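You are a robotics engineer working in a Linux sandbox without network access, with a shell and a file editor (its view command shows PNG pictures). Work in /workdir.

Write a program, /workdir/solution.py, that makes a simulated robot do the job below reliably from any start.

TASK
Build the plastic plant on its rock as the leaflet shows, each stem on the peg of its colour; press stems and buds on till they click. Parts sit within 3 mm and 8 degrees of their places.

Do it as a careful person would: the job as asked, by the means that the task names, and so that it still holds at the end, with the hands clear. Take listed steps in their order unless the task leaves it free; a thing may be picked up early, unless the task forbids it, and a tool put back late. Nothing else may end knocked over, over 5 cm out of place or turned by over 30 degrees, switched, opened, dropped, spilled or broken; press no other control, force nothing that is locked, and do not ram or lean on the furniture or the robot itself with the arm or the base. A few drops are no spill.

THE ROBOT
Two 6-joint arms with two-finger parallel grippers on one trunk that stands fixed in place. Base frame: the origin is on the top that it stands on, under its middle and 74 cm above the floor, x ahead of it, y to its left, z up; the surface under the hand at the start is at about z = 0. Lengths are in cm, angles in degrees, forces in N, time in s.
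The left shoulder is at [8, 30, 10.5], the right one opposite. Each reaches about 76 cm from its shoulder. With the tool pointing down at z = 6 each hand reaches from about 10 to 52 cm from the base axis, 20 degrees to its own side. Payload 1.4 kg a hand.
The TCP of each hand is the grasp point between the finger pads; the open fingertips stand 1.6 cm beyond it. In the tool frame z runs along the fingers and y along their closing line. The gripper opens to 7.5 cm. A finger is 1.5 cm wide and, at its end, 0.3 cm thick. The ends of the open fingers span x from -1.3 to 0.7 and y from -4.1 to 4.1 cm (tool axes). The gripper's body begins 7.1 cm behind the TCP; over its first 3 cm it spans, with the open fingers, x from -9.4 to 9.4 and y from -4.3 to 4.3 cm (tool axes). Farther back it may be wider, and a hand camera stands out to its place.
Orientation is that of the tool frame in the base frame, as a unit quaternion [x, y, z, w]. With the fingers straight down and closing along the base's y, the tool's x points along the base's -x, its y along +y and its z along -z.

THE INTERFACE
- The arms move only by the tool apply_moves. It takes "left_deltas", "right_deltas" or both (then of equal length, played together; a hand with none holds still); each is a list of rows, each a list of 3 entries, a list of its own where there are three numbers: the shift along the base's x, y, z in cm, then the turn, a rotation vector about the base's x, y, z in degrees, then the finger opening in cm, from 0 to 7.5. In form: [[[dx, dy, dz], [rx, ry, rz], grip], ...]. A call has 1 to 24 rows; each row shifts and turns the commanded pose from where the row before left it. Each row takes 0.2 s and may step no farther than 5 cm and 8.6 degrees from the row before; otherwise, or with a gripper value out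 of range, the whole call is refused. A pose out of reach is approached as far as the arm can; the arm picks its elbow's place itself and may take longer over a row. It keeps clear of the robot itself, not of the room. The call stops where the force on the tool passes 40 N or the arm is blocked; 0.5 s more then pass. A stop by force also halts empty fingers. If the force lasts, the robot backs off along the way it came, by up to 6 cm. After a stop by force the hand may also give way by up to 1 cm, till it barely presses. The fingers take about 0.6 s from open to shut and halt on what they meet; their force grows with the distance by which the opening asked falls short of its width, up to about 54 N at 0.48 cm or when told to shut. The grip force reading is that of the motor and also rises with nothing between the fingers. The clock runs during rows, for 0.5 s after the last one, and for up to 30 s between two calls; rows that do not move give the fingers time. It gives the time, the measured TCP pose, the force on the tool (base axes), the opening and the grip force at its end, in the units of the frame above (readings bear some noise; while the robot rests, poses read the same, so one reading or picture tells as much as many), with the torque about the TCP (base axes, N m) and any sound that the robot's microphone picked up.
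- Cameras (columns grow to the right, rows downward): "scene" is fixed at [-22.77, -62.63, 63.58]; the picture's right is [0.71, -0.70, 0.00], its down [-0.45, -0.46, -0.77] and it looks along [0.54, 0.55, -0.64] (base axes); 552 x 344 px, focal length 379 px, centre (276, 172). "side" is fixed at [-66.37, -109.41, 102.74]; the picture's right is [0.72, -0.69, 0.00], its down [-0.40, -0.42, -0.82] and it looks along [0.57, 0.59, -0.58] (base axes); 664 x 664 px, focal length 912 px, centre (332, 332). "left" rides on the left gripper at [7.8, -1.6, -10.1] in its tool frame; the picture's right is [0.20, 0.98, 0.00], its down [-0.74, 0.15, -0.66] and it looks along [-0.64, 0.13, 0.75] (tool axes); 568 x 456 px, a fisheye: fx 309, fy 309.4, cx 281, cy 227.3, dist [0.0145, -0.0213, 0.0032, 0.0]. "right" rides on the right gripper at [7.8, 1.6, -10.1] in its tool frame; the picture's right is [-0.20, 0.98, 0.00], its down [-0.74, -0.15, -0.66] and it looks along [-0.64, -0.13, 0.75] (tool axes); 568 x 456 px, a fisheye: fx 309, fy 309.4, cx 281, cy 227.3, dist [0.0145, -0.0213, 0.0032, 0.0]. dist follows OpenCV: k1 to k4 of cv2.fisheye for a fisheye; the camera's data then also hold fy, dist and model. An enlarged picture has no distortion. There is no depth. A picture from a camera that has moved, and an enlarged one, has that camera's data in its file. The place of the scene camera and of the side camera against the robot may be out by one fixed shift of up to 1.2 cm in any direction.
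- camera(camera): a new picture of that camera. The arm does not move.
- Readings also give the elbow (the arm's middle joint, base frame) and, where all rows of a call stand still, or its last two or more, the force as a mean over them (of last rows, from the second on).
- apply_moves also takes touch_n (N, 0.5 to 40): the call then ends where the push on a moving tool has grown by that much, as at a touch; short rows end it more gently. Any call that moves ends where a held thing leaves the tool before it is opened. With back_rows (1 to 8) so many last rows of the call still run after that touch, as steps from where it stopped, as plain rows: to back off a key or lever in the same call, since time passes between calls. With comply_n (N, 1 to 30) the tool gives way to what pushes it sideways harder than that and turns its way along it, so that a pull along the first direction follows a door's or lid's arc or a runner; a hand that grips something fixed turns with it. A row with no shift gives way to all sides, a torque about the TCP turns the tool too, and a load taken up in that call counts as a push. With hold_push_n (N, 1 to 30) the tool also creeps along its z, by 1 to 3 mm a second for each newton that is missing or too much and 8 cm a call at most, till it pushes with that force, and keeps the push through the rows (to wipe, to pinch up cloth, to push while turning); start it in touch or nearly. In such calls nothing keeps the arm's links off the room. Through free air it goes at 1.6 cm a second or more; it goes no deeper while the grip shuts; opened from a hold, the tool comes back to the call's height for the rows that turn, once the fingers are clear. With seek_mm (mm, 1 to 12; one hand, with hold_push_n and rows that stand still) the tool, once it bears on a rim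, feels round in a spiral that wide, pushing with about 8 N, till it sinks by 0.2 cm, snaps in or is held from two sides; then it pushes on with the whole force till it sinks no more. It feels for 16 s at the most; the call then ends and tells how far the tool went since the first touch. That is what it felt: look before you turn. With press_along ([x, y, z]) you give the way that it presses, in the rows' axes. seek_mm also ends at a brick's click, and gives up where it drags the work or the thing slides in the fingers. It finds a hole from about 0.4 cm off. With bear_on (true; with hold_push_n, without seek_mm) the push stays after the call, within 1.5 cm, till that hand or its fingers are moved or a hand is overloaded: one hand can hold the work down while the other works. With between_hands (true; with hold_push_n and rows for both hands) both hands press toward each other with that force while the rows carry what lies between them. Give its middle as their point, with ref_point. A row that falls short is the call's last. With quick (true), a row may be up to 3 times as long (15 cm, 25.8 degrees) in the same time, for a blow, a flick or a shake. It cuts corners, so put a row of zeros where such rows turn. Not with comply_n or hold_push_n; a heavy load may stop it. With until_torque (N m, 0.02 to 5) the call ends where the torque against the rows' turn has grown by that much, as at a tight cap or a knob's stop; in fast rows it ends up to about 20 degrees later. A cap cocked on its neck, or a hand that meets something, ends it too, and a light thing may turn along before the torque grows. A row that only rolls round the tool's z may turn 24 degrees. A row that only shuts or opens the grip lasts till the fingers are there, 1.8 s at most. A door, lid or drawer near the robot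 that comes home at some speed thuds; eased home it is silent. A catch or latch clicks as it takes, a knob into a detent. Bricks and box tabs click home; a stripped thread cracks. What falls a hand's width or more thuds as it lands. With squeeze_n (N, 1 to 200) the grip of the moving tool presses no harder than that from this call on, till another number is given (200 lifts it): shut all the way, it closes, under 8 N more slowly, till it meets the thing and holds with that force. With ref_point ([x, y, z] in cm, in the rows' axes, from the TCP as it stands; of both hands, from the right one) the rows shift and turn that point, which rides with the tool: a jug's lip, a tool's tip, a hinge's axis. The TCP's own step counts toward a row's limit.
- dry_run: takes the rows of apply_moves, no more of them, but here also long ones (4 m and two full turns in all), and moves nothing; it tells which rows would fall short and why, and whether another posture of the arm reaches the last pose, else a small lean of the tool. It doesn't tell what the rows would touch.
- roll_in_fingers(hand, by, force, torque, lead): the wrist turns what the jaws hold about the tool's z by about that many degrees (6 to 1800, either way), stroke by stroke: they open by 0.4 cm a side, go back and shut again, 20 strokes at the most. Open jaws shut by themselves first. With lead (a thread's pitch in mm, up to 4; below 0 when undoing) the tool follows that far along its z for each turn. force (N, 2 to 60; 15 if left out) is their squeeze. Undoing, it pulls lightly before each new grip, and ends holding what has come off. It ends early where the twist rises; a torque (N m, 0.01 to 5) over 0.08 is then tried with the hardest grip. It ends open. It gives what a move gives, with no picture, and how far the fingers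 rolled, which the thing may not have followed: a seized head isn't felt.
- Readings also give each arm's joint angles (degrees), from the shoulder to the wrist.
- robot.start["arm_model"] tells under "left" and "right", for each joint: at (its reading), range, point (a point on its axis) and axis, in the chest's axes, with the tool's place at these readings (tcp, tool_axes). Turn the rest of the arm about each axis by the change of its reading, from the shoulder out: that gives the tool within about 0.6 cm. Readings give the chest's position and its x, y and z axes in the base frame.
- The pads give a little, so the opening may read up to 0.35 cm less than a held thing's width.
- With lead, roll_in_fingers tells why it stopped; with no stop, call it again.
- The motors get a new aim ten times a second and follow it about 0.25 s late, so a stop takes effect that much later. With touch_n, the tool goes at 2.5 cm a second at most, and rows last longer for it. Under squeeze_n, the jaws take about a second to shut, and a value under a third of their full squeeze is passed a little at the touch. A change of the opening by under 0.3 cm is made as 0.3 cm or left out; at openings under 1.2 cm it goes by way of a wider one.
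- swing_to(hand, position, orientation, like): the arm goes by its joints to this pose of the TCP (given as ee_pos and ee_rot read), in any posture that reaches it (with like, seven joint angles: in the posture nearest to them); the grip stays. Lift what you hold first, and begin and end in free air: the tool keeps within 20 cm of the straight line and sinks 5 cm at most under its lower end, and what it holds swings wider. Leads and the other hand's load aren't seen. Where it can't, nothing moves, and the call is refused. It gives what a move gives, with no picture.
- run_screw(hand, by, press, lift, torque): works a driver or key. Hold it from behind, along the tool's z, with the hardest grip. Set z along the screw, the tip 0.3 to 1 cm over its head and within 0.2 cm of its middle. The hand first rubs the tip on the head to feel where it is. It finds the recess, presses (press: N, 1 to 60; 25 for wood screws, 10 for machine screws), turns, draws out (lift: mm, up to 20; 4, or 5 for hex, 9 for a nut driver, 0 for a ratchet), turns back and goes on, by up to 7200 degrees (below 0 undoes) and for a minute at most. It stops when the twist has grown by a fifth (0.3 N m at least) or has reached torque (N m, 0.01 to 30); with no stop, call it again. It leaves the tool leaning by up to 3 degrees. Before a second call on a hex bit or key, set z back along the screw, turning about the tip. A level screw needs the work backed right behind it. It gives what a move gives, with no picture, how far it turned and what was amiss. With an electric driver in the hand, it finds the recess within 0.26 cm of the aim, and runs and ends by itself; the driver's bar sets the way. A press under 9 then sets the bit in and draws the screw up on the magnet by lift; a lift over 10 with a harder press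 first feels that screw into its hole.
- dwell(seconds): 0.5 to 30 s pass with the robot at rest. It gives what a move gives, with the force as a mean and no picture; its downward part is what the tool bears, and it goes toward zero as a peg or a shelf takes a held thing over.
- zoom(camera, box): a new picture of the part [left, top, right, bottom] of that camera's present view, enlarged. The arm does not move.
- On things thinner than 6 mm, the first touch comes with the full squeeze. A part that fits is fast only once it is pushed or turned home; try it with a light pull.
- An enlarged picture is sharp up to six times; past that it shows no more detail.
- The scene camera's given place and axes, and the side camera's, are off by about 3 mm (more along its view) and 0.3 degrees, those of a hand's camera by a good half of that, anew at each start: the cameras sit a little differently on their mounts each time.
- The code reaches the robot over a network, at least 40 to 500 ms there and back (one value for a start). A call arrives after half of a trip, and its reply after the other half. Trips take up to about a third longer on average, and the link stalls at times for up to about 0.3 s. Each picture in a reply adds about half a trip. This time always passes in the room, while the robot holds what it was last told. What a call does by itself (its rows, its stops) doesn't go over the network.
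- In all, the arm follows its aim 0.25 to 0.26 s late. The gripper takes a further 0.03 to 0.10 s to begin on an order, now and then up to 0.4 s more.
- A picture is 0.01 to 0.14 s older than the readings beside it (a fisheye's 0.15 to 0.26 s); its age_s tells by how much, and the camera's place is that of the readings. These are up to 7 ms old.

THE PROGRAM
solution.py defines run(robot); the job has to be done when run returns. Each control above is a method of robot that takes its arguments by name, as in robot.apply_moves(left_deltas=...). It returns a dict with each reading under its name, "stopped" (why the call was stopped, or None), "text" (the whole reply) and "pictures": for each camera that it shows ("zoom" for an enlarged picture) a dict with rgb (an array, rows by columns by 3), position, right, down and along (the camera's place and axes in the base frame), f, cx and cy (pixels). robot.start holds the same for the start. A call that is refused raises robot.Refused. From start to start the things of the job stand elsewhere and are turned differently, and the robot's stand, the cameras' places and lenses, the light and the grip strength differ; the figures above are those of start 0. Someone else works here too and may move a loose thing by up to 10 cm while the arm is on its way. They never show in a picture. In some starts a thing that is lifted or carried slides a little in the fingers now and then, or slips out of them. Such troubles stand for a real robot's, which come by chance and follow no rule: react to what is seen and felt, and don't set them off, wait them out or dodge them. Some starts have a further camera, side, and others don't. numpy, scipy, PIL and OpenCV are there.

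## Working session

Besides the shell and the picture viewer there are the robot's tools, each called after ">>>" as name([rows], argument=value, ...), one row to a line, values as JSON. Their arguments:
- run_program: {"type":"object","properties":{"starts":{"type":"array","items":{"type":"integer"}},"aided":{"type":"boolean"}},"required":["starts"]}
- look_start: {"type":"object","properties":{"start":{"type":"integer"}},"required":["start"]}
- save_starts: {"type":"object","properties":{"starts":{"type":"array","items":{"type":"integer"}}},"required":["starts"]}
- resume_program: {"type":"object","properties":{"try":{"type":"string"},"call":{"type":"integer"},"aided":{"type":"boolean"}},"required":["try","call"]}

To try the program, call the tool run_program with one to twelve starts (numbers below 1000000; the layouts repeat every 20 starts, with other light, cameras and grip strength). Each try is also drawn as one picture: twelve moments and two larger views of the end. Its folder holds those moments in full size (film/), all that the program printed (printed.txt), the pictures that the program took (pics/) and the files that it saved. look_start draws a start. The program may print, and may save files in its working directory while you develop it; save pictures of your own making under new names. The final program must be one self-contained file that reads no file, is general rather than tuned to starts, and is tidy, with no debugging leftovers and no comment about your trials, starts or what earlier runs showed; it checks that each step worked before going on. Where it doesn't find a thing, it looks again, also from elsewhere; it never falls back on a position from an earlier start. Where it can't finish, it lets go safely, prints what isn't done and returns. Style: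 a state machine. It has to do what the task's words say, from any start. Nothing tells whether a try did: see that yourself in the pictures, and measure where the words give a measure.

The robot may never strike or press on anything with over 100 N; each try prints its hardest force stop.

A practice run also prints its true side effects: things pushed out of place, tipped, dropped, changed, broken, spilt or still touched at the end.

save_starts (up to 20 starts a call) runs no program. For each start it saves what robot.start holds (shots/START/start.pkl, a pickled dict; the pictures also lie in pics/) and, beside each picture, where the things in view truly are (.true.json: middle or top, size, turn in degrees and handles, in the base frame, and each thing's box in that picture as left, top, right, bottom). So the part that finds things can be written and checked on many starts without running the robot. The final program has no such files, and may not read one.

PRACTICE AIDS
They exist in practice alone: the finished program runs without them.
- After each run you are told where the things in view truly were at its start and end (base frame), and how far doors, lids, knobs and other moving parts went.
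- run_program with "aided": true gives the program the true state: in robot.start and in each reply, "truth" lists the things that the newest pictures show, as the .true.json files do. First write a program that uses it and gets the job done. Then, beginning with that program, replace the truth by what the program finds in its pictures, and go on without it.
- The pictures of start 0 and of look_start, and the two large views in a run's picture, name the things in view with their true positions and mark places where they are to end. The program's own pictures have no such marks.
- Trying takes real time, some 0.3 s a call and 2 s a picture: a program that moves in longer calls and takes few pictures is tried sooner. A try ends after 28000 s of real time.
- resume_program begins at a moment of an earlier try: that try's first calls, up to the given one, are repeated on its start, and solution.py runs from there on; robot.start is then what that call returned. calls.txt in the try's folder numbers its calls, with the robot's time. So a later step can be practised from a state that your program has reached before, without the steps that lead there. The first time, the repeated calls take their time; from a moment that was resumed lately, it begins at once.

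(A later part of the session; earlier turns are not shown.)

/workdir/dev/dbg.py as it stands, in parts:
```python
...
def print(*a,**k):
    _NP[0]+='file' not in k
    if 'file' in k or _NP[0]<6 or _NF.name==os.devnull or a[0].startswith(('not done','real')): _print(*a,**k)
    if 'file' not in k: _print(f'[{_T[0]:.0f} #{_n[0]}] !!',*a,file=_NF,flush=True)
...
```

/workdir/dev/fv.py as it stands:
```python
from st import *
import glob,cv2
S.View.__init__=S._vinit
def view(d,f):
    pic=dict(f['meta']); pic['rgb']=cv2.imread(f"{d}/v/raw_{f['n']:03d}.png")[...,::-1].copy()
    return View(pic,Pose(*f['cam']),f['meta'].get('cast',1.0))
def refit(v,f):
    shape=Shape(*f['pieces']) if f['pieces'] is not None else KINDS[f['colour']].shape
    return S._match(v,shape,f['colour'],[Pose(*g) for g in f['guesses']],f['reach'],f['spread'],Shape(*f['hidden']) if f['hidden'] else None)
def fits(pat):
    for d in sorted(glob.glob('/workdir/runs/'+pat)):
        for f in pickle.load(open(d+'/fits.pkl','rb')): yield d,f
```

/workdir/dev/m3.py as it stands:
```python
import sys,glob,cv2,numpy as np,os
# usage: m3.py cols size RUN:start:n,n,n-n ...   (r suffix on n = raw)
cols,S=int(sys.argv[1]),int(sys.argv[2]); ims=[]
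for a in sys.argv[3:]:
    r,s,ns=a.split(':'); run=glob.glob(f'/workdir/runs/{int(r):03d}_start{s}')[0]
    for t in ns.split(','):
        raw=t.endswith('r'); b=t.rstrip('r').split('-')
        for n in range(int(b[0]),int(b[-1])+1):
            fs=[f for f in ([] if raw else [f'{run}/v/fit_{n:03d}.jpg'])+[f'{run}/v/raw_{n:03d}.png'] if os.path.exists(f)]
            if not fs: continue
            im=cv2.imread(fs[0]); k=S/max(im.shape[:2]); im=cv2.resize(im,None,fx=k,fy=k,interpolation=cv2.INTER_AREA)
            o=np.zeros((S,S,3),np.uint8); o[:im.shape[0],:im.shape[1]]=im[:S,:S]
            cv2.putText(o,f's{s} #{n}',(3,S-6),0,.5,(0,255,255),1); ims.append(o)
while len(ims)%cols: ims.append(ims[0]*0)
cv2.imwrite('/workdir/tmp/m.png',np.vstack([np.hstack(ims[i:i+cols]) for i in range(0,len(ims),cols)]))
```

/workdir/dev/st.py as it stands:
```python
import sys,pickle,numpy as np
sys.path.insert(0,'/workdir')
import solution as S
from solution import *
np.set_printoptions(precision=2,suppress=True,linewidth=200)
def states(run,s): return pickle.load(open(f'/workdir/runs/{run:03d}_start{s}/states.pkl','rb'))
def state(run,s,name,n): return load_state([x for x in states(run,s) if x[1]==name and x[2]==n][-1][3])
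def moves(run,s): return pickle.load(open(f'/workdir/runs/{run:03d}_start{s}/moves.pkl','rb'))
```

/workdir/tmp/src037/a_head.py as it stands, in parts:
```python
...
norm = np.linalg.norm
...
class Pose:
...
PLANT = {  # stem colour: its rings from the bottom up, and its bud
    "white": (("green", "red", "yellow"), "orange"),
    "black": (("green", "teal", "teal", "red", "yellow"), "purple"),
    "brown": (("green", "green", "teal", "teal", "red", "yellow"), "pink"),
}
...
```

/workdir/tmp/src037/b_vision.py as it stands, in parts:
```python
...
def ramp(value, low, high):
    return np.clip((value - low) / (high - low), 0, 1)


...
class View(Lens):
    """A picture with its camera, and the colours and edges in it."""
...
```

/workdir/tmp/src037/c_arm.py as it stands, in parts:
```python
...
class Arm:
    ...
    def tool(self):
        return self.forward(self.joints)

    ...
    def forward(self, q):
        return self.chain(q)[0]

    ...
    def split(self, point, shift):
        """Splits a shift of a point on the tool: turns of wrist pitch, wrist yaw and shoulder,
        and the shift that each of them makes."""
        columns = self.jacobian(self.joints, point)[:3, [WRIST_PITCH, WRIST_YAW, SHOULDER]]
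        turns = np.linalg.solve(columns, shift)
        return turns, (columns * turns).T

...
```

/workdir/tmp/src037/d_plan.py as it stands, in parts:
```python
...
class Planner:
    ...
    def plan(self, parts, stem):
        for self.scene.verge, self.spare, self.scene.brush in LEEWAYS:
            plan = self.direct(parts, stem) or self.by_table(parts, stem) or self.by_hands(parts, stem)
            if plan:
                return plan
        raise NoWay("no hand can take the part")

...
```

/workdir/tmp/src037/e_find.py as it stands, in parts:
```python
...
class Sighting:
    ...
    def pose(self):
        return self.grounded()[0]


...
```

View /workdir/tmp/m.png

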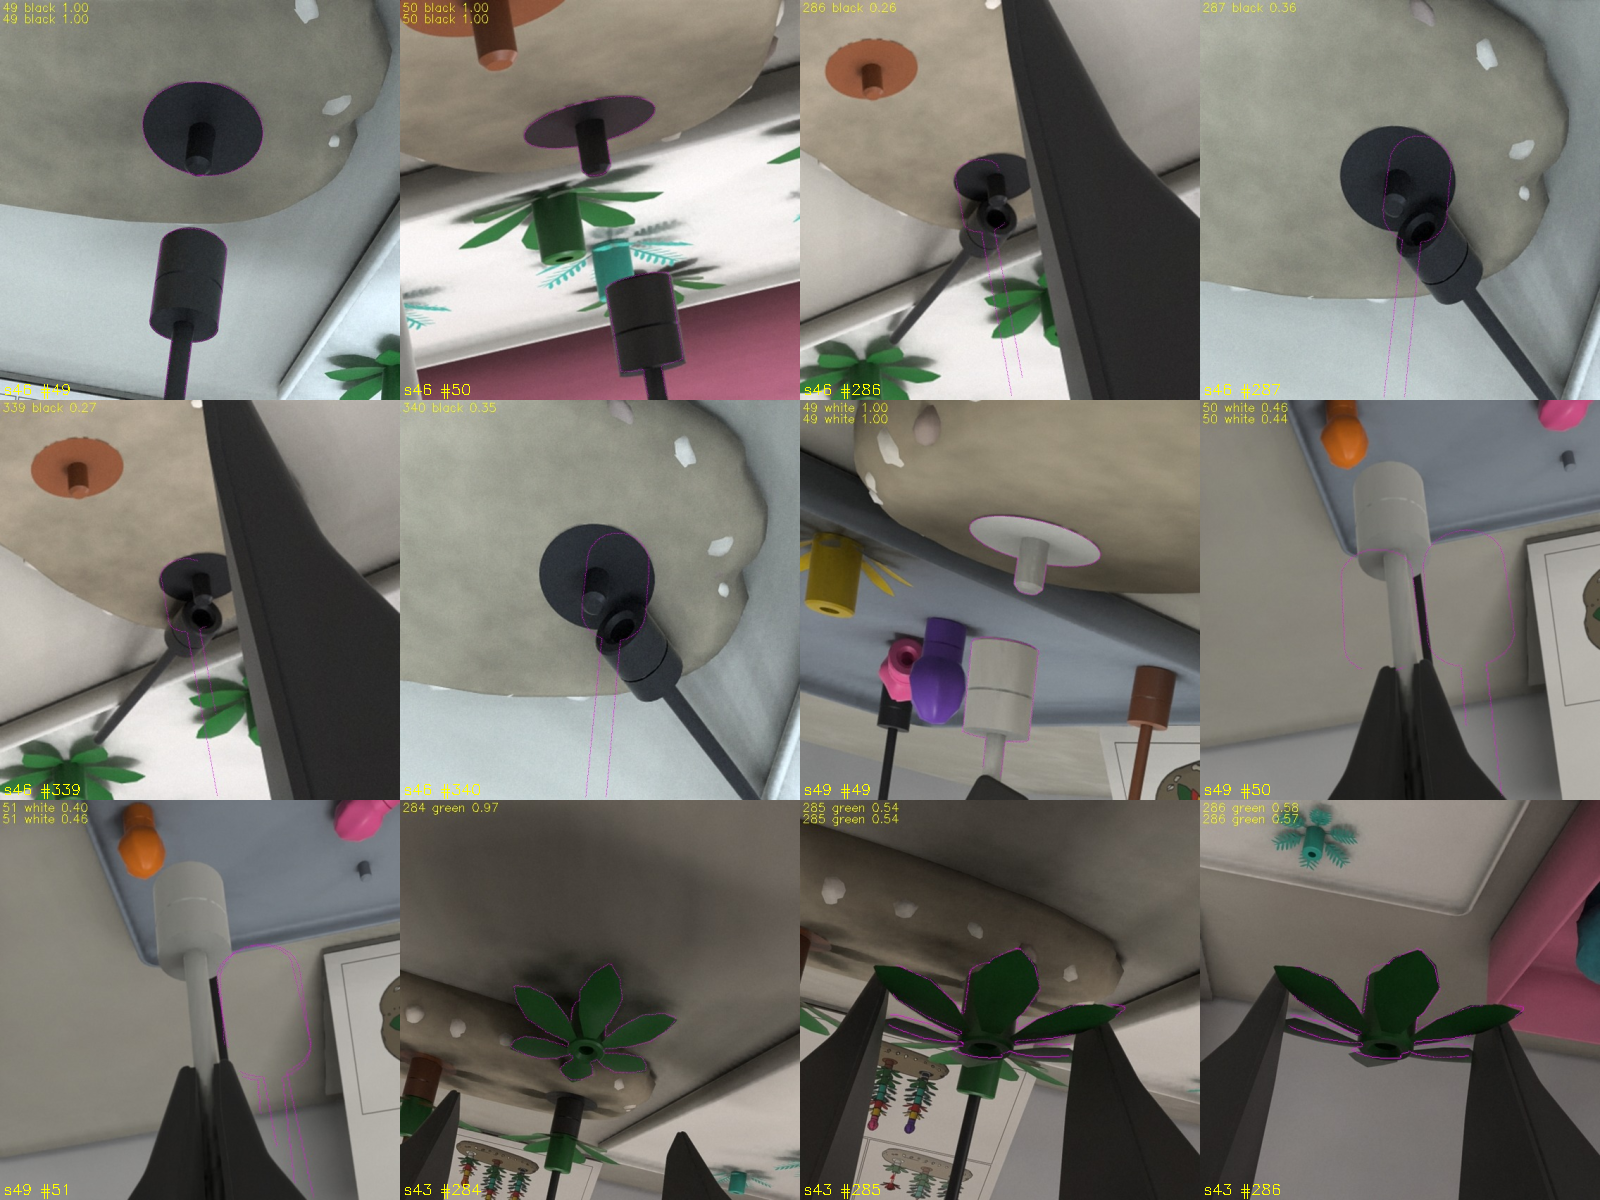

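```bash
cd /workdir/runs; for d in $(ls -d 0[123]*_start* ); do f=$d/log.txt; [ -f $f ] || continue; n=$(grep -c CONFIRM $f); echo -n "$d:$n "; done; echo; for f in */log.txt; do awk -v f=$f '/APPROACH/{a=$4" "$5} /was stopped|not where it was/{print f, a, substr($0,1,150)}' $f; done | grep -v "^037" | head -40
```

```text
023_start2:0 023_start6:0 024_start0:0 024_start15:0 024_start2:0 024_start6:0 025_start1:13 025_start10:23 025_start12:18 025_start3:19 025_start4:14 025_start5:17 025_start8:13 025_start9:21 027_start1:6 027_start12:6 027_start4:6 027_start8:6 028_start21:20 028_start22:21 028_start23:22 028_start25:17 028_start26:21 028_start27:21 028_start28:19 028_start29:22 030_start1:4 031_start34:21 031_start36:21 031_start37:21 031_start38:22 031_start39:21 031_start42:21 031_start45:23 031_start48:19 032_start48:4 033_start38:4 034_start48:0 035_start48:0 036_start48:1 037_start40:24 037_start43:16 037_start46:11 037_start47:20 037_start49:14 037_start55:16 
024_start0/log.txt brown teal [708 #148] !! approach: the part is not where it was
024_start0/log.txt black purple [1610 #304] !! press: the arm was stopped: stopped in row 4 (right hand): the held thing left the tool; the commanded pose is now the measured one
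025_start1/log.txt black black [218 #72] !! approach: the part is not where it was
025_start1/log.txt black black [280 #107] !! approach: the part is not where it was
025_start1/log.txt black black [341 #140] !! approach: the part is not where it was
025_start1/log.txt black black [403 #174] !! approach: the part is not where it was
025_start1/log.txt black black [464 #207] !! approach: the part is not where it was
025_start1/log.txt black black [526 #242] !! approach: the part is not where it was
025_start1/log.txt black black [587 #277] !! approach: the part is not where it was
025_start10/log.txt white white [84 #39] !! approach: the part is not where it was
025_start12/log.txt brown yellow [1579 #229] !! approach: the part is not where it was
025_start12/log.txt black purple [1848 #261] !! approach: the part is not where it was
025_start3/log.txt black yellow [1125 #199] !! approach: the part is not where it was
025_start3/log.txt brown pink [1615 #270] !! survey: the arm was stopped: stopped in row 7 (right hand): the force on the tool passed its limit at 51 N (the readings are from after
025_start4/log.txt brown teal [870 #152] !! approach: the part is not where it was
025_start5/log.txt black yellow [2008 #381] !! carry: the arm was stopped: stopped in row 24 (right hand): the held thing left the tool; the commanded pose is now the measured one
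025_start8/log.txt black black [179 #55] !! align: the arm was stopped: stopped in row 5 (right hand): the held thing left the tool; the commanded pose is now the measured one
025_start8/log.txt brown green [1452 #379] !! approach: the part is not where it was
027_start4/log.txt white green [405 #79] !! carry: the arm was stopped: stopped in row 17 (left hand): the held thing left the tool; the commanded pose is now the measured one
027_start8/log.txt black teal [599 #113] !! carry: the arm was stopped: stopped in row 15 (left hand): the held thing left the tool; the commanded pose is now the measured one
027_start8/log.txt black teal [849 #155] !! grasp: the arm was stopped: stopped in row 6 (left hand): the held thing left the tool; the commanded pose is now the measured one
027_start8/log.txt black teal [1071 #195] !! grasp: the arm was stopped: stopped in row 6 (left hand): the held thing left the tool; the commanded pose is now the measured one
028_start21/log.txt black teal [642 #130] !! approach: the part is not where it was
028_start22/log.txt brown green [517 #104] !! approach: the part is not where it was
028_start23/log.txt black purple [1339 #235] !! approach: the part is not where it was
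028_start25/log.txt brown red [1282 #178] !! grasp: the arm was stopped: stopped in row 1 (right hand): the held thing left the tool; the commanded pose is now the measured one
028_start27/log.txt black yellow [1114 #209] !! approach: the part is not where it was
028_start29/log.txt black teal [801 #147] !! approach: the part is not where it was
031_start34/log.txt black teal [624 #111] !! approach: the part is not where it was
031_start39/log.txt white yellow [1178 #179] !! approach: the part is not where it was
031_start48/log.txt brown green [572 #95] !! approach: the part is not where it was
```

```bash
cd /workdir/dev; cat > q2.py <<'E'
from fv import *
for s,ns in((40,(279,301)),):
    for d,f in fits(f'037_start{s}'):
        if f['n'] in ns:
            p=Pose(*f['pose']); print('  ',f['n'],'%.2f'%f['q'],p.p,'tilt %.0f'%p.tilt,'cam',f['cam'][0])
    for n in ns:
        j=state(37,s,'grasp',n); print(j.plan.tool.p,j.plan.part.pose.p,j.plan.part.opening,j.scene.brush,j.scene.rock.p)
        for m in moves(37,s):
            if m['n']==n and m['side']=='right':
                a=j.arm; t=a.forward(m['m']+a.offsets); print(t.p,m['force'],m['width'],len(m['aims']))
E
python3 q2.py | head -60; python3 m3.py 3 500 37:40:280r,302r,303r 37:47:386r,387,388,389
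```

```text
   279 0.88 [ 34.5  -19.78   1.69] tilt 167 cam [ 36.46 -31.96   9.78]
   301 0.82 [ 34.83 -19.37   1.65] tilt 171 cam [ 35.46 -13.18  17.41]
[ 34.6  -20.14   2.  ] [ 34.5  -19.78   1.69] 6.239999999999999 1.2 [33.06 -7.54  1.93]
[ 34.29 -20.08   4.07] [-0.9 -0.5 -1.3] 6.19 6
[ 34.18 -20.1    2.77] [-1.3 -2.8 11.5] 6.19 11
[ 34.64 -19.93   2.88] [-1.1  -2.08  8.86] 1.46 1
[ 36.14 -19.57   3.11] [ 0.48 -1.53  8.55] 6.19 1
[ 36.21 -19.62   6.39] [3.  0.2 0.2] 6.22 8
[ 25.9  -29.91  22.01] [-0.3  0.4 -1.9] 6.22 33
[ 34.84 -19.42   1.97] [ 34.83 -19.37   1.65] 6.239999999999999 1.2 [33.06 -7.54  1.93]
[ 34.82 -19.47   4.15] [-0.8 -0.8  0. ] 6.22 10
[ 34.5 -19.5   2.4] [ 0.4 -1.4 10.3] 6.22 11
[ 34.08 -19.42   2.41] [-0.34 -1.34  7.95] 2.31 1
[ 35.75 -19.03   2.59] [ 0.42 -1.07  7.86] 6.22 1
[ 35.81 -19.16   5.92] [-0.1  0.1  0.5] 6.22 8
[ 26.1  -29.98  21.93] [1.8 1.8 0.3] 6.22 27
```

View /workdir/tmp/m.png

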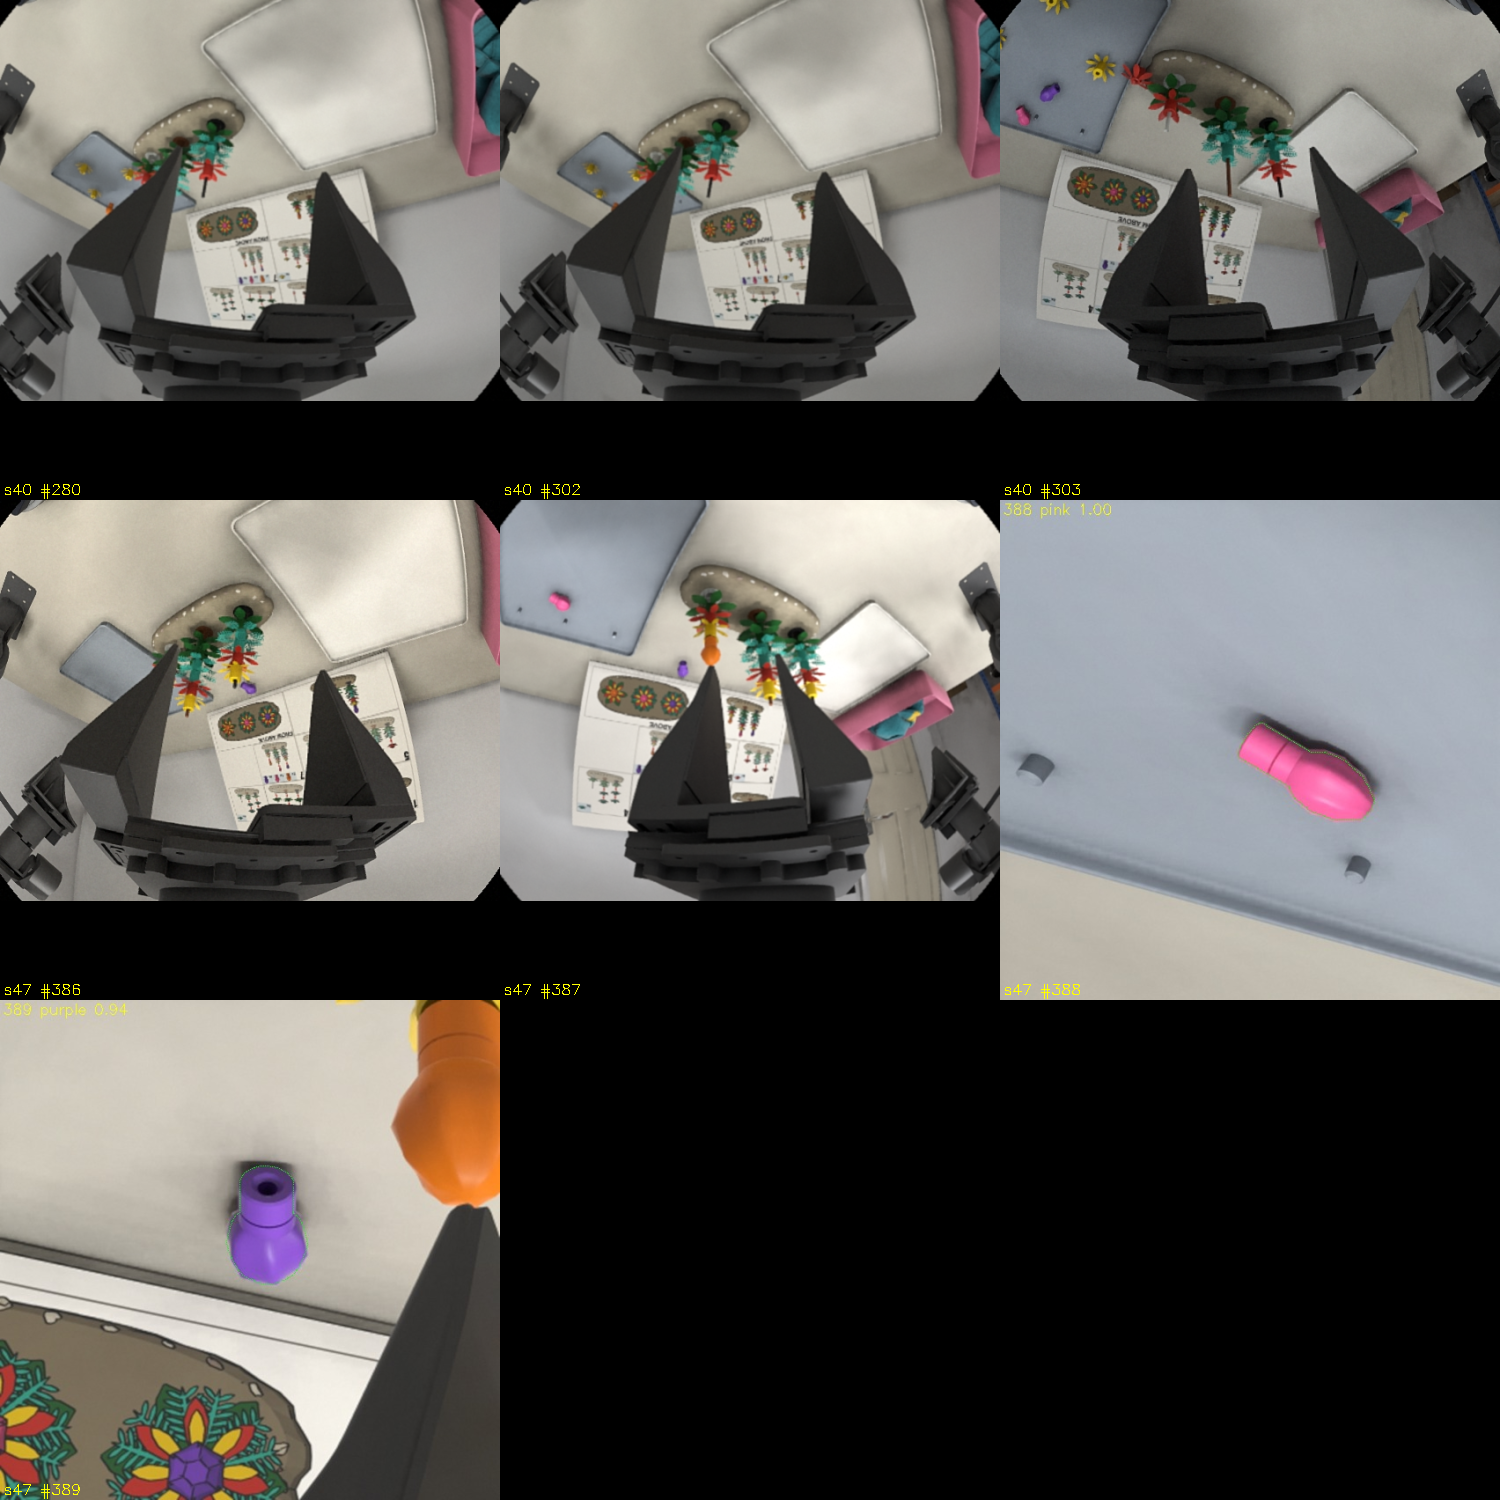

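```bash
cd /workdir/dev; grep -n "check\|DROP\|twist\|load" ../runs/037_start40/log.txt | sed -n 14,60p | cut -c1-150; python3 m3.py 4 400 37:40:155,156,157,158,256,257,258,259
```

```text
97:[435 #96] check 0.95 [ 0.01 -0.41  0.08] spin -4
103:[456 #98] load 0.85 [-0.13  0.37  0.07] turn 1 1.19
114:[501 #107] check 0.92 [-0.07 -0.12 -0.16] spin -2
120:[528 #109] load 0.91 [-0.06  0.09  0.01] turn 5 1.16
130:[579 #116] check 0.96 [ 0.08 -0.19  0.1 ] spin 2
136:[600 #118] load 0.69 [0.08 0.22 0.08] turn 1 1.16
141:[618 #121] !! DROP green [33. -7. 17.]
145:[812 #155] check 0.50 [-0.05 -0.08 -0.06] spin -9
149:[830 #156] check 0.70 [-0.01  0.07  0.38] spin -1
151:[841 #157] load 0.34 [ 0.96  0.33 -0.11] turn 1 1.16
155:[854 #158] check 0.66 [ 0.18 -0.11  0.  ] spin -10
159:[864 #159] check 0.71 [0.03 0.08 0.35] spin -0
161:[873 #160] load 0.41 [ 0.97  0.34 -0.13] turn 2 1.16
165:[886 #161] check 0.66 [ 0.23 -0.16 -0.  ] spin -10
169:[896 #162] check 0.71 [0.07 0.06 0.34] spin -1
171:[908 #163] load 0.31 [ 0.84  0.18 -0.1 ] turn 4 1.16
175:[921 #164] check 0.68 [ 0.24 -0.23 -0.02] spin -10
179:[930 #165] check 0.71 [ 0.13 -0.05  0.38] spin -1
181:[940 #166] load 0.31 [ 0.7   0.26 -0.16] turn 4 1.16
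185:[953 #167] check 0.70 [ 0.29 -0.25 -0.02] spin -11
192:[974 #169] load 0.88 [ 0.06  0.07 -0.04] turn 1 1.19
202:[1014 #176] check 0.83 [-0.34  0.09  0.08] spin -4
208:[1031 #178] load 0.88 [ 0.05  0.12 -0.05] turn 0 1.22
221:[1116 #191] check 0.65 [-0.35 -0.02 -0.09] spin -1
227:[1144 #193] load 0.87 [-0.17 -0.   -0.05] turn 1 1.19
240:[1218 #204] check 0.83 [-0.09 -0.49  0.26] spin -0
246:[1242 #206] load 0.81 [-0.06  0.13 -0.01] turn 1 1.22
256:[1285 #213] check 0.70 [-0.4   0.1   0.18] spin -0
262:[1308 #215] load 0.96 [ 0.21 -0.06 -0.09] turn 11 1.19
271:[1343 #222] check 0.97 [ 0.03 -0.51  0.04] spin -0
277:[1362 #224] load 0.96 [ 0.1  -0.04 -0.09] turn 1 1.22
281:[1391 #227] !! DROP red [33. -1. 15.]
285:[1578 #256] check 0.98 [ 0.16 -0.11 -0.01] spin -9
289:[1590 #257] check 0.98 [-0.23 -0.24  0.  ] spin 0
291:[1599 #258] load 0.93 [ 0.12 -0.07 -0.1 ] turn 0 1.22
293:[1603 #258] twist 9.245750626052484 [-0.3  1.  -0.6]
295:[1610 #259] check 0.98 [-0.13 -0.04 -0.2 ] spin 1
301:[1634 #261] load 0.94 [-0.05  0.07 -0.07] turn 3 1.19
303:[1650 #262] !! DROP red [ 34. -13.  18.]
359:[2347 #426] load 0.98 [ 0.12 -0.09 -0.12] turn 1 1.16
369:[2390 #435] check 0.98 [ 0.08 -0.36 -0.1 ] spin 1
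375:[2408 #437] load 0.99 [ 0.07 -0.14 -0.12] turn 1 1.22
378:[2422 #438] !! DROP yellow [33. -1. 16.]
386:[2482 #447] load 0.99 [ 0.07  0.12 -0.13] turn 1 1.22
395:[2524 #454] check 0.98 [ 0.11 -0.02  0.  ] spin 0
401:[2541 #456] load 0.86 [ 0.   -0.03  0.01] turn 2 1.87
415:[2589 #465] check 0.97 [-0.14 -0.44  0.27] spin 0
```

View /workdir/tmp/m.png

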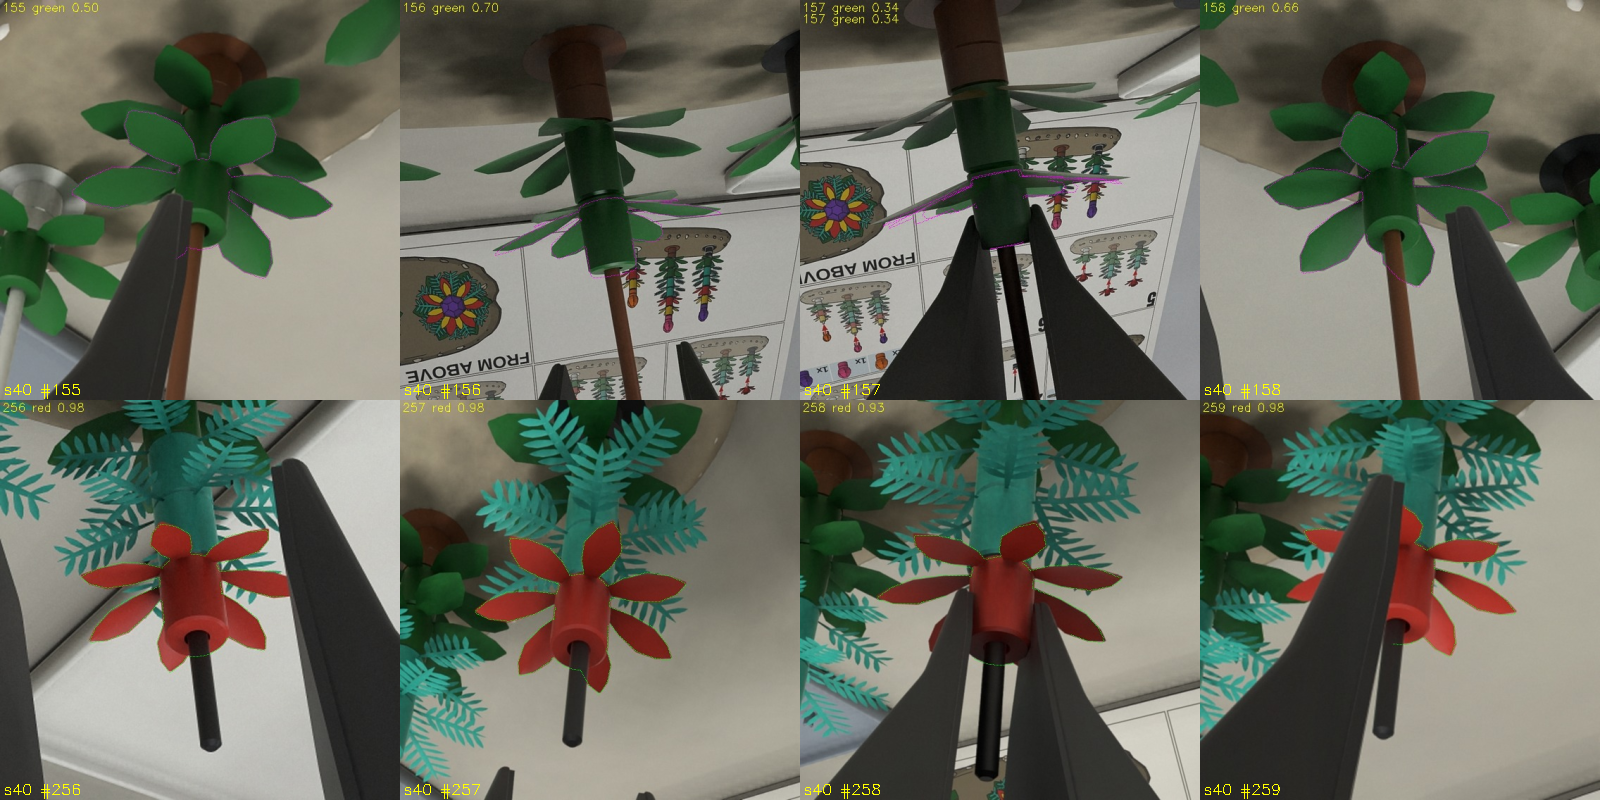

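```bash
cd /workdir/dev; cat > q3.py <<'E'
from fv import *
import re,collections
# stem fits by reach/spread
G=collections.defaultdict(list)
for pat in('025_*','028_*','031_*','037_*'):
    for d,f in fits(pat):
        if f['colour'] in PLANT and f['pieces'] is not None and len(f['pieces'])==2 and len(f['pieces'][1])==48 and f['pieces'][0][:,2].max()>1 and f['hidden'] is None:
            g=Pose(*f['guesses'][len(f['guesses'])//2])
            if g.tilt<10: G[f['colour'],f['reach']].append((round(f['q'],2),d[14:17]+':'+d.split('start')[1],f['n']))
for k in sorted(G):
    v=sorted(G[k]); print(k,len(v),' '.join('%.2f'%x[0] for x in v[::max(1,len(v)//30)]))
    if k[1]!=1.8: print('    ',v[:8])
print([x for x in sorted(G['white',1.8]) if .55<x[0]<.9])
E
python3 q3.py
```

```text
('black', 1.0) 39 0.45 0.83 0.88 0.90 0.91 0.91 0.91 0.92 0.94 0.94 0.94 0.94 0.97 0.97 0.97 0.99 1.00 1.00 1.00 1.00 1.00 1.00 1.00 1.00 1.00 1.00 1.00 1.00 1.00 1.00 1.00 1.00 1.00 1.00 1.00 1.00 1.00 1.00 1.00
     [(0.45, '037:43', 211), (0.83, '025:4', 53), (0.88, '025:10', 87), (0.9, '025:4', 102), (0.91, '025:4', 63), (0.91, '025:4', 69), (0.91, '025:9', 55), (0.92, '025:4', 84)]
('black', 1.5) 41 0.11 0.11 0.11 0.11 0.12 0.12 0.13 0.13 0.13 0.13 0.14 0.14 0.26 0.27 0.35 0.36 0.64 0.71 0.72 0.73 0.74 0.97 0.97 0.97 0.97 0.97 0.97 0.98 0.98 0.98 0.98 0.98 0.99 0.99 0.99 0.99 0.99 0.99 1.00 1.00 1.00
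     [(0.11, '025:8', 102), (0.11, '025:8', 244), (0.11, '025:8', 292), (0.11, '025:8', 339), (0.12, '025:8', 148), (0.12, '025:8', 196), (0.13, '025:8', 101), (0.13, '025:8', 147)]
('black', 1.8) 104 0.02 0.05 0.05 0.05 0.10 0.22 0.23 0.24 0.31 0.32 0.32 0.33 0.33 0.34 0.35 0.37 0.39 0.41 0.91 0.95 0.96 0.99 1.00 1.00 1.00 1.00 1.00 1.00 1.00 1.00 1.00 1.00 1.00 1.00 1.00
('black', 2.0) 1 1.00
     [(1.0, '037:43', 211)]
('black', 2.5) 36 0.25 0.32 0.32 0.38 0.38 0.43 0.49 0.65 0.77 0.79 0.82 0.92 0.93 0.96 1.00 1.00 1.00 1.00 1.00 1.00 1.00 1.00 1.00 1.00 1.00 1.00 1.00 1.00 1.00 1.00 1.00 1.00 1.00 1.00 1.00 1.00
     [(0.25, '025:1', 277), (0.32, '025:1', 174), (0.32, '025:1', 207), (0.38, '025:1', 140), (0.38, '025:1', 242), (0.43, '025:1', 72), (0.49, '025:1', 107), (0.65, '025:8', 50)]
('brown', 1.0) 39 0.70 0.77 0.83 0.86 0.87 0.88 0.90 0.90 0.90 0.91 0.91 0.91 0.91 0.91 0.91 0.92 0.92 0.92 0.92 0.92 0.92 0.93 0.93 0.93 0.93 0.93 0.94 0.95 0.95 0.95 0.95 0.96 0.97 0.97 0.98 0.99 0.99 0.99 0.99
     [(0.7, '037:40', 75), (0.77, '025:5', 77), (0.83, '025:5', 78), (0.86, '037:46', 376), (0.87, '028:28', 58), (0.88, '028:29', 65), (0.9, '025:9', 65), (0.9, '028:23', 62)]
('brown', 1.5) 30 0.62 0.71 0.72 0.73 0.73 0.73 0.74 0.74 0.74 0.74 0.74 0.74 0.74 0.74 0.74 0.74 0.75 0.75 0.75 0.75 0.75 0.75 0.76 0.76 0.76 0.77 0.78 0.78 0.78 0.80
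     [(0.62, '025:9', 74), (0.71, '028:26', 104), (0.72, '037:46', 385), (0.73, '028:21', 78), (0.73, '028:22', 81), (0.73, '028:27', 88), (0.74, '025:1', 293), (0.74, '025:10', 107)]
('brown', 1.8) 70 0.17 0.17 0.23 0.86 0.86 0.87 0.88 0.88 0.88 0.89 0.89 0.89 0.90 0.90 0.90 0.91 0.91 0.91 0.91 0.92 0.92 0.93 0.93 0.93 0.93 0.94 0.94 0.94 0.95 0.95 0.96 0.96 0.96 0.96 0.97
('brown', 2.0) 1 0.92
     [(0.92, '037:40', 75)]
('brown', 2.5) 30 0.83 0.87 0.88 0.89 0.90 0.90 0.91 0.91 0.91 0.92 0.92 0.92 0.92 0.92 0.93 0.93 0.94 0.94 0.95 0.95 0.95 0.95 0.96 0.96 0.98 0.98 0.99 0.99 0.99 1.00
     [(0.83, '025:5', 76), (0.87, '028:28', 57), (0.88, '028:29', 64), (0.89, '037:47', 112), (0.9, '031:38', 61), (0.9, '031:39', 57), (0.91, '031:37', 65), (0.91, '037:46', 375)]
('white', 1.0) 45 0.40 0.40 0.42 0.42 0.43 0.43 0.43 0.44 0.84 0.84 0.86 0.87 0.87 0.87 0.88 0.90 0.91 0.91 0.93 0.93 0.94 0.96 0.96 0.97 0.97 0.97 0.97 0.97 0.97 0.97 0.97 0.98 0.98 0.98 0.98 0.99 0.99 0.99 1.00 1.00 1.00 1.00 1.00 1.00 1.00
     [(0.4, '037:49', 51), (0.4, '037:49', 54), (0.42, '037:49', 52), (0.42, '037:49', 55), (0.43, '037:49', 53), (0.43, '037:49', 56), (0.43, '037:49', 58), (0.44, '037:49', 57)]
('white', 1.5) 29 0.91 0.93 0.95 0.95 0.96 0.98 0.99 0.99 0.99 0.99 0.99 1.00 1.00 1.00 1.00 1.00 1.00 1.00 1.00 1.00 1.00 1.00 1.00 1.00 1.00 1.00 1.00 1.00 1.00
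     [(0.91, '028:22', 51), (0.93, '037:46', 45), (0.95, '028:21', 58), (0.95, '028:25', 56), (0.96, '025:9', 52), (0.98, '037:40', 54), (0.99, '025:10', 85), (0.99, '025:3', 48)]
('white', 1.8) 81 0.23 0.24 0.24 0.30 0.33 0.36 0.38 0.39 0.40 0.42 0.46 0.48 0.50 0.52 0.54 0.57 0.58 0.59 0.60 0.61 0.61 0.62 0.63 0.69 0.73 0.89 0.94 0.95 0.96 0.96 0.98 0.98 0.99 0.99 0.99 0.99 1.00 1.00 1.00 1.00 1.00
('white', 2.0) 8 0.37 0.40 0.40 0.41 0.42 0.42 0.46 0.47
     [(0.37, '037:49', 54), (0.4, '037:49', 55), (0.4, '037:49', 56), (0.41, '037:49', 53), (0.42, '037:49', 57), (0.42, '037:49', 58), (0.46, '037:49', 51), (0.47, '037:49', 52)]
('white', 2.5) 31 0.53 0.61 0.68 0.69 0.70 0.79 0.83 0.83 0.84 0.84 0.84 0.85 0.90 0.90 0.91 0.93 0.94 0.95 0.96 0.96 0.97 0.98 0.98 0.98 0.99 0.99 0.99 1.00 1.00 1.00 1.00
     [(0.53, '037:43', 39), (0.61, '025:10', 39), (0.68, '025:10', 74), (0.69, '028:28', 35), (0.7, '025:1', 60), (0.79, '025:4', 40), (0.83, '025:8', 38), (0.83, '031:37', 43)]
[(0.56, '028:23', 8), (0.57, '025:5', 11), (0.58, '025:3', 16), (0.58, '028:25', 9), (0.59, '025:1', 10), (0.59, '028:26', 39), (0.59, '028:26', 50), (0.6, '025:4', 9), (0.61, '025:5', 12), (0.61, '025:9', 24), (0.61, '028:26', 11), (0.61, '037:40', 10), (0.62, '025:12', 8), (0.62, '028:22', 9), (0.63, '028:23', 17), (0.63, '037:43', 16), (0.68, '031:42', 10), (0.69, '031:42', 12), (0.7, '028:26', 44), (0.73, '025:12', 9), (0.75, '031:34', 9), (0.89, '037:43', 17)]
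```

```bash
cd /workdir/dev; cat > q4.py <<'E'
from fv import *
import collections
F=[]
for pat in('025_*','028_*','031_*','037_*'):
    for d,f in fits(pat):
        if f['colour']=='white' and f['pieces'] is not None and len(f['pieces'])==2 and len(f['pieces'][1])==48 and f['pieces'][0][:,2].max()>1 and f['hidden'] is None:
            g=Pose(*f['guesses'][len(f['guesses'])//2])
            if g.tilt<10 and (f['reach']==2.5 and f['q']<.86 or f['reach']==1.8 and .55<f['q']<.95): F.append((d,f))
old=View.tint
def mk(lo,hi,s0,s1):
    def tint(self,c):
        if c=='white' and c not in self.tints:
            hue,sat,val=cv2.split(self.hsv); m=np.median(val)
            self.tints[c]=(ramp(val,min(.25,lo*m),min(.4,hi*m))*ramp(sat,s0,s1)).astype(np.float32)
        return old(self,c)
    return tint
for d,f in sorted(F,key=lambda x:(x[1]['reach'],x[1]['q'])):
    o=[]
    for t in(old,mk(.55,.85,.27,.17),mk(.4,.7,.27,.17),mk(.55,.85,.2,.12)):
        View.tint=t; v=view(d,f); m=refit(v,f); o.append('%.2f(%.1f)'%(m.quality,norm(m.pose.p-f['pose'][0])))
    print(d[14:17]+':'+d.split('start')[1],f['n'],f['reach'],'%.2f'%f['q'],'med %.2f grain %.2f'%(np.median(v.hsv[...,2]),v.grain),*o)
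E
python3 q4.py
```

```text
028:23 8 1.8 0.56 med 0.51 grain 0.06 0.56(0.0) 0.56(0.0) 0.54(0.7) 0.56(0.0)
025:5 11 1.8 0.57 med 0.60 grain 0.04 0.57(0.1) 0.57(0.1) 0.57(0.0) 0.54(0.6)
025:3 16 1.8 0.58 med 0.45 grain 0.04 0.59(1.0) 0.58(1.0) 0.58(1.0) 0.57(1.0)
028:25 9 1.8 0.58 med 0.62 grain 0.04 0.60(0.0) 0.60(0.0) 0.61(0.0) 0.42(0.2)
028:26 50 1.8 0.59 med 0.83 grain 0.04 0.59(0.0) 0.59(0.0) 0.59(0.0) 0.57(0.3)
025:1 10 1.8 0.59 med 0.43 grain 0.06 0.59(0.0) 0.60(0.3) 0.60(0.0) 0.60(0.0)
028:26 39 1.8 0.59 med 0.60 grain 0.04 0.61(0.1) 0.61(0.1) 0.61(0.1) 0.48(0.4)
025:4 9 1.8 0.60 med 0.37 grain 0.06 0.60(0.0) 0.67(0.2) 0.63(1.5) 0.66(0.2)
025:9 24 1.8 0.61 med 0.50 grain 0.04 0.63(0.0) 0.63(0.0) 0.63(0.0) 0.33(0.0)
025:5 12 1.8 0.61 med 0.75 grain 0.05 0.61(0.0) 0.61(0.0) 0.61(0.0) 0.56(0.1)
028:26 11 1.8 0.61 med 0.71 grain 0.04 0.62(0.0) 0.62(0.0) 0.62(0.0) 0.53(0.1)
037:40 10 1.8 0.61 med 0.52 grain 0.05 0.61(0.0) 0.61(0.0) 0.60(0.1) 0.58(0.6)
025:12 8 1.8 0.62 med 0.51 grain 0.04 0.62(0.0) 0.62(0.0) 0.67(0.0) 0.61(0.0)
028:22 9 1.8 0.62 med 0.58 grain 0.04 0.62(0.0) 0.62(0.0) 0.63(0.1) 0.62(0.0)
028:23 17 1.8 0.63 med 0.44 grain 0.04 0.63(0.0) 0.63(0.1) 0.65(0.8) 0.63(0.1)
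037:43 16 1.8 0.63 med 0.37 grain 0.05 0.63(0.0) 0.63(0.0) 0.63(0.1) 0.63(0.0)
031:42 10 1.8 0.68 med 0.67 grain 0.05 0.68(0.0) 0.68(0.0) 0.68(0.0) 0.68(0.0)
031:42 12 1.8 0.69 med 0.60 grain 0.05 0.69(0.0) 0.69(0.0) 0.69(0.0) 0.69(0.0)
028:26 44 1.8 0.70 med 0.33 grain 0.04 0.64(0.2) 0.64(0.4) 0.64(0.4) 0.50(0.9)
025:12 9 1.8 0.73 med 0.49 grain 0.04 0.73(0.0) 0.73(0.0) 0.76(0.9) 0.74(0.1)
031:34 9 1.8 0.75 med 0.44 grain 0.04 0.75(0.0) 0.74(0.0) 0.78(0.9) 0.74(0.0)
037:43 17 1.8 0.89 med 0.39 grain 0.05 0.89(0.0) 0.93(0.0) 0.93(0.2) 0.93(0.0)
025:10 16 1.8 0.92 med 0.38 grain 0.04 0.92(0.0) 0.99(0.4) 1.00(0.4) 0.99(0.4)
025:10 55 1.8 0.94 med 0.39 grain 0.04 0.94(0.0) 0.99(0.3) 1.00(0.4) 0.99(0.3)
025:3 18 1.8 0.95 med 0.52 grain 0.04 0.95(0.0) 0.95(0.0) 0.95(0.3) 0.95(0.1)
037:49 19 1.8 0.95 med 0.51 grain 0.04 0.95(0.0) 0.95(0.0) 0.95(0.0) 0.95(0.0)
037:43 39 2.5 0.53 med 0.26 grain 0.07 0.53(0.0) 0.97(0.2) 0.98(0.2) 0.97(0.2)
025:10 39 2.5 0.61 med 0.30 grain 0.04 0.61(0.0) 0.98(0.3) 1.00(0.3) 0.98(0.3)
025:10 74 2.5 0.68 med 0.31 grain 0.04 0.68(0.0) 0.99(0.2) 1.00(0.2) 0.99(0.2)
028:28 35 2.5 0.69 med 0.32 grain 0.04 0.69(0.0) 0.99(0.1) 1.00(0.1) 0.99(0.1)
025:1 60 2.5 0.70 med 0.32 grain 0.04 0.70(0.0) 0.99(0.2) 1.00(0.1) 0.99(0.2)
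025:4 40 2.5 0.79 med 0.34 grain 0.04 0.79(0.0) 0.98(0.1) 1.00(0.1) 0.97(0.1)
025:8 38 2.5 0.83 med 0.38 grain 0.04 0.83(0.0) 0.95(0.0) 1.00(0.0) 0.95(0.0)
031:37 43 2.5 0.83 med 0.41 grain 0.04 0.83(0.0) 0.94(0.0) 1.00(0.0) 0.94(0.0)
031:34 42 2.5 0.84 med 0.34 grain 0.05 0.84(0.0) 0.99(0.2) 1.00(0.1) 0.99(0.1)
028:22 43 2.5 0.84 med 0.37 grain 0.07 0.85(0.0) 0.96(0.0) 0.98(0.0) 0.78(0.1)
028:23 39 2.5 0.84 med 0.36 grain 0.05 0.84(0.0) 0.92(0.0) 0.98(0.0) 0.92(0.0)
031:36 38 2.5 0.85 med 0.34 grain 0.04 0.85(0.0) 0.99(0.1) 1.00(0.1) 0.99(0.1)
```

```bash
cd /workdir/runs; for f in 02[5-9]*/log.txt 03*/log.txt; do awk -v f=$f '/^\[[0-9]+ #[0-9]+\] [A-Z_]+( |$)/{st=$3} /APPROACH/{a=$0} /out of reach, app/{print f, st, substr(a,index(a,"APPROACH")+9,60), substr($0,index($0,"(row"),70)}' $f; done | uniq | cut -c1-220 | head -30
```

```text
025_start12/log.txt SET_DOWN black purple right [ 39.99 -18.3    0.41] pitch 30  (row 10: the arm would meet the other arm; short by 0.9 cm and 0.0 deg
025_start12/log.txt SET_DOWN black purple right [ 39.99 -18.3    0.41] pitch 30  (row 7: the arm would meet the other arm; short by 1.1 cm and 0.0 degr
025_start12/log.txt SET_DOWN black purple right [ 39.99 -18.3    0.41] pitch 30  (row 1: the arm would meet the other arm; short by 0.8 cm and 3.0 degr
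025_start12/log.txt SURVEY black purple left [26.03 19.14  0.43] pitch 22  (row 2: joint 4 at its end (1 is at the shoulder); short by 0.5 cm and
025_start12/log.txt SURVEY black purple left [26.03 19.14  0.43] pitch 22  (row 1: joint 4 at its end (1 is at the shoulder); short by 4.1 cm and
025_start12/log.txt SURVEY black purple left [26.03 19.14  0.43] pitch 22  (row 4: joint 4 at its end (1 is at the shoulder); short by 4.3 cm and
025_start12/log.txt SURVEY black purple left [26.03 19.14  0.43] pitch 22  (row 1: joint 4 at its end (1 is at the shoulder); short by 3.6 cm and
025_start12/log.txt SURVEY black purple left [26.03 19.14  0.43] pitch 22  (row 6: joint 4 at its end (1 is at the shoulder); short by 2.4 cm and
025_start12/log.txt SURVEY black purple left [26.03 19.14  0.43] pitch 22  (row 2: joint 4 at its end (1 is at the shoulder); short by 2.9 cm and
025_start12/log.txt SURVEY black purple left [26.03 19.14  0.43] pitch 22  (row 4: the arm can't take that pose from this posture; short by 2.5 c
025_start12/log.txt SURVEY black purple left [26.03 19.14  0.43] pitch 22  (row 5: the arm can't take that pose from this posture; short by 3.2 c
025_start12/log.txt APPROACH brown pink right [ 39.92 -26.58   0.41] pitch 22  (row 5: the arm can't take that pose from this posture; short by 2.3 c
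025_start12/log.txt APPROACH brown pink right [ 39.92 -26.58   0.41] pitch 22  (row 21: joint 4 at its end (1 is at the shoulder); short by 1.5 cm an
025_start12/log.txt APPROACH brown pink right [ 39.92 -26.58   0.41] pitch 22  (row 1: joint 4 at its end (1 is at the shoulder); short by 1.4 cm and
025_start12/log.txt SURVEY brown pink right [ 41.32 -26.01   0.69] pitch -85 spot (row 1: joint 4 at its end (1 is at the shoulder); short by 2.6 cm and
025_start12/log.txt SURVEY brown pink right [ 41.32 -26.01   0.69] pitch -85 spot (row 2: joint 4 at its end (1 is at the shoulder); short by 0.8 cm and
025_start12/log.txt SURVEY brown pink right [ 41.32 -26.01   0.69] pitch -85 spot (row 1: joint 4 at its end (1 is at the shoulder); short by 0.9 cm and
025_start12/log.txt SURVEY brown pink right [ 41.32 -26.01   0.69] pitch -85 spot (row 3: joint 1 at its end (1 is at the shoulder); short by 1.5 cm and
025_start12/log.txt SURVEY brown pink right [ 41.32 -26.01   0.69] pitch -85 spot (row 7: joint 1, 4 at its end (1 is at the shoulder); short by 0.9 cm 
025_start12/log.txt SURVEY brown pink right [ 41.32 -26.01   0.69] pitch -85 spot (row 1: joint 1, 4 at its end (1 is at the shoulder); short by 0.9 cm 
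025_start12/log.txt SURVEY brown pink right [ 41.32 -26.01   0.69] pitch -85 spot (row 1: joint 1, 4 at its end (1 is at the shoulder); short by 1.6 cm 
025_start12/log.txt SURVEY brown pink right [ 41.32 -26.01   0.69] pitch -85 spot (row 5: joint 4 at its end (1 is at the shoulder); short by 0.9 cm and
025_start12/log.txt SURVEY brown pink right [ 41.32 -26.01   0.69] pitch -85 spot (row 1: joint 4 at its end (1 is at the shoulder); short by 1.0 cm and
025_start12/log.txt SURVEY brown pink right [ 41.32 -26.01   0.69] pitch -85 spot (row 2: joint 1 at its end (1 is at the shoulder); short by 2.7 cm and
025_start12/log.txt SURVEY brown pink right [ 41.32 -26.01   0.69] pitch -85 spot (row 7: joint 4 at its end (1 is at the shoulder); short by 0.9 cm and
025_start12/log.txt SURVEY brown pink right [ 41.32 -26.01   0.69] pitch -85 spot (row 1: joint 4 at its end (1 is at the shoulder); short by 0.9 cm and
025_start12/log.txt SURVEY brown pink right [ 41.32 -26.01   0.69] pitch -85 spot (row 2: joint 1 at its end (1 is at the shoulder); short by 2.6 cm and
025_start12/log.txt SURVEY brown pink right [ 41.32 -26.01   0.69] pitch -85 spot (row 5: joint 4 at its end (1 is at the shoulder); short by 0.6 cm and
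025_start12/log.txt SURVEY brown pink right [ 41.32 -26.01   0.69] pitch -85 spot (row 1: joint 4 at its end (1 is at the shoulder); short by 0.8 cm and
025_start12/log.txt CHOOSE brown pink right [ 41.32 -26.01   0.69] pitch -85 spot (row 2: joint 1 at its end (1 is at the shoulder); short by 2.5 cm and
```

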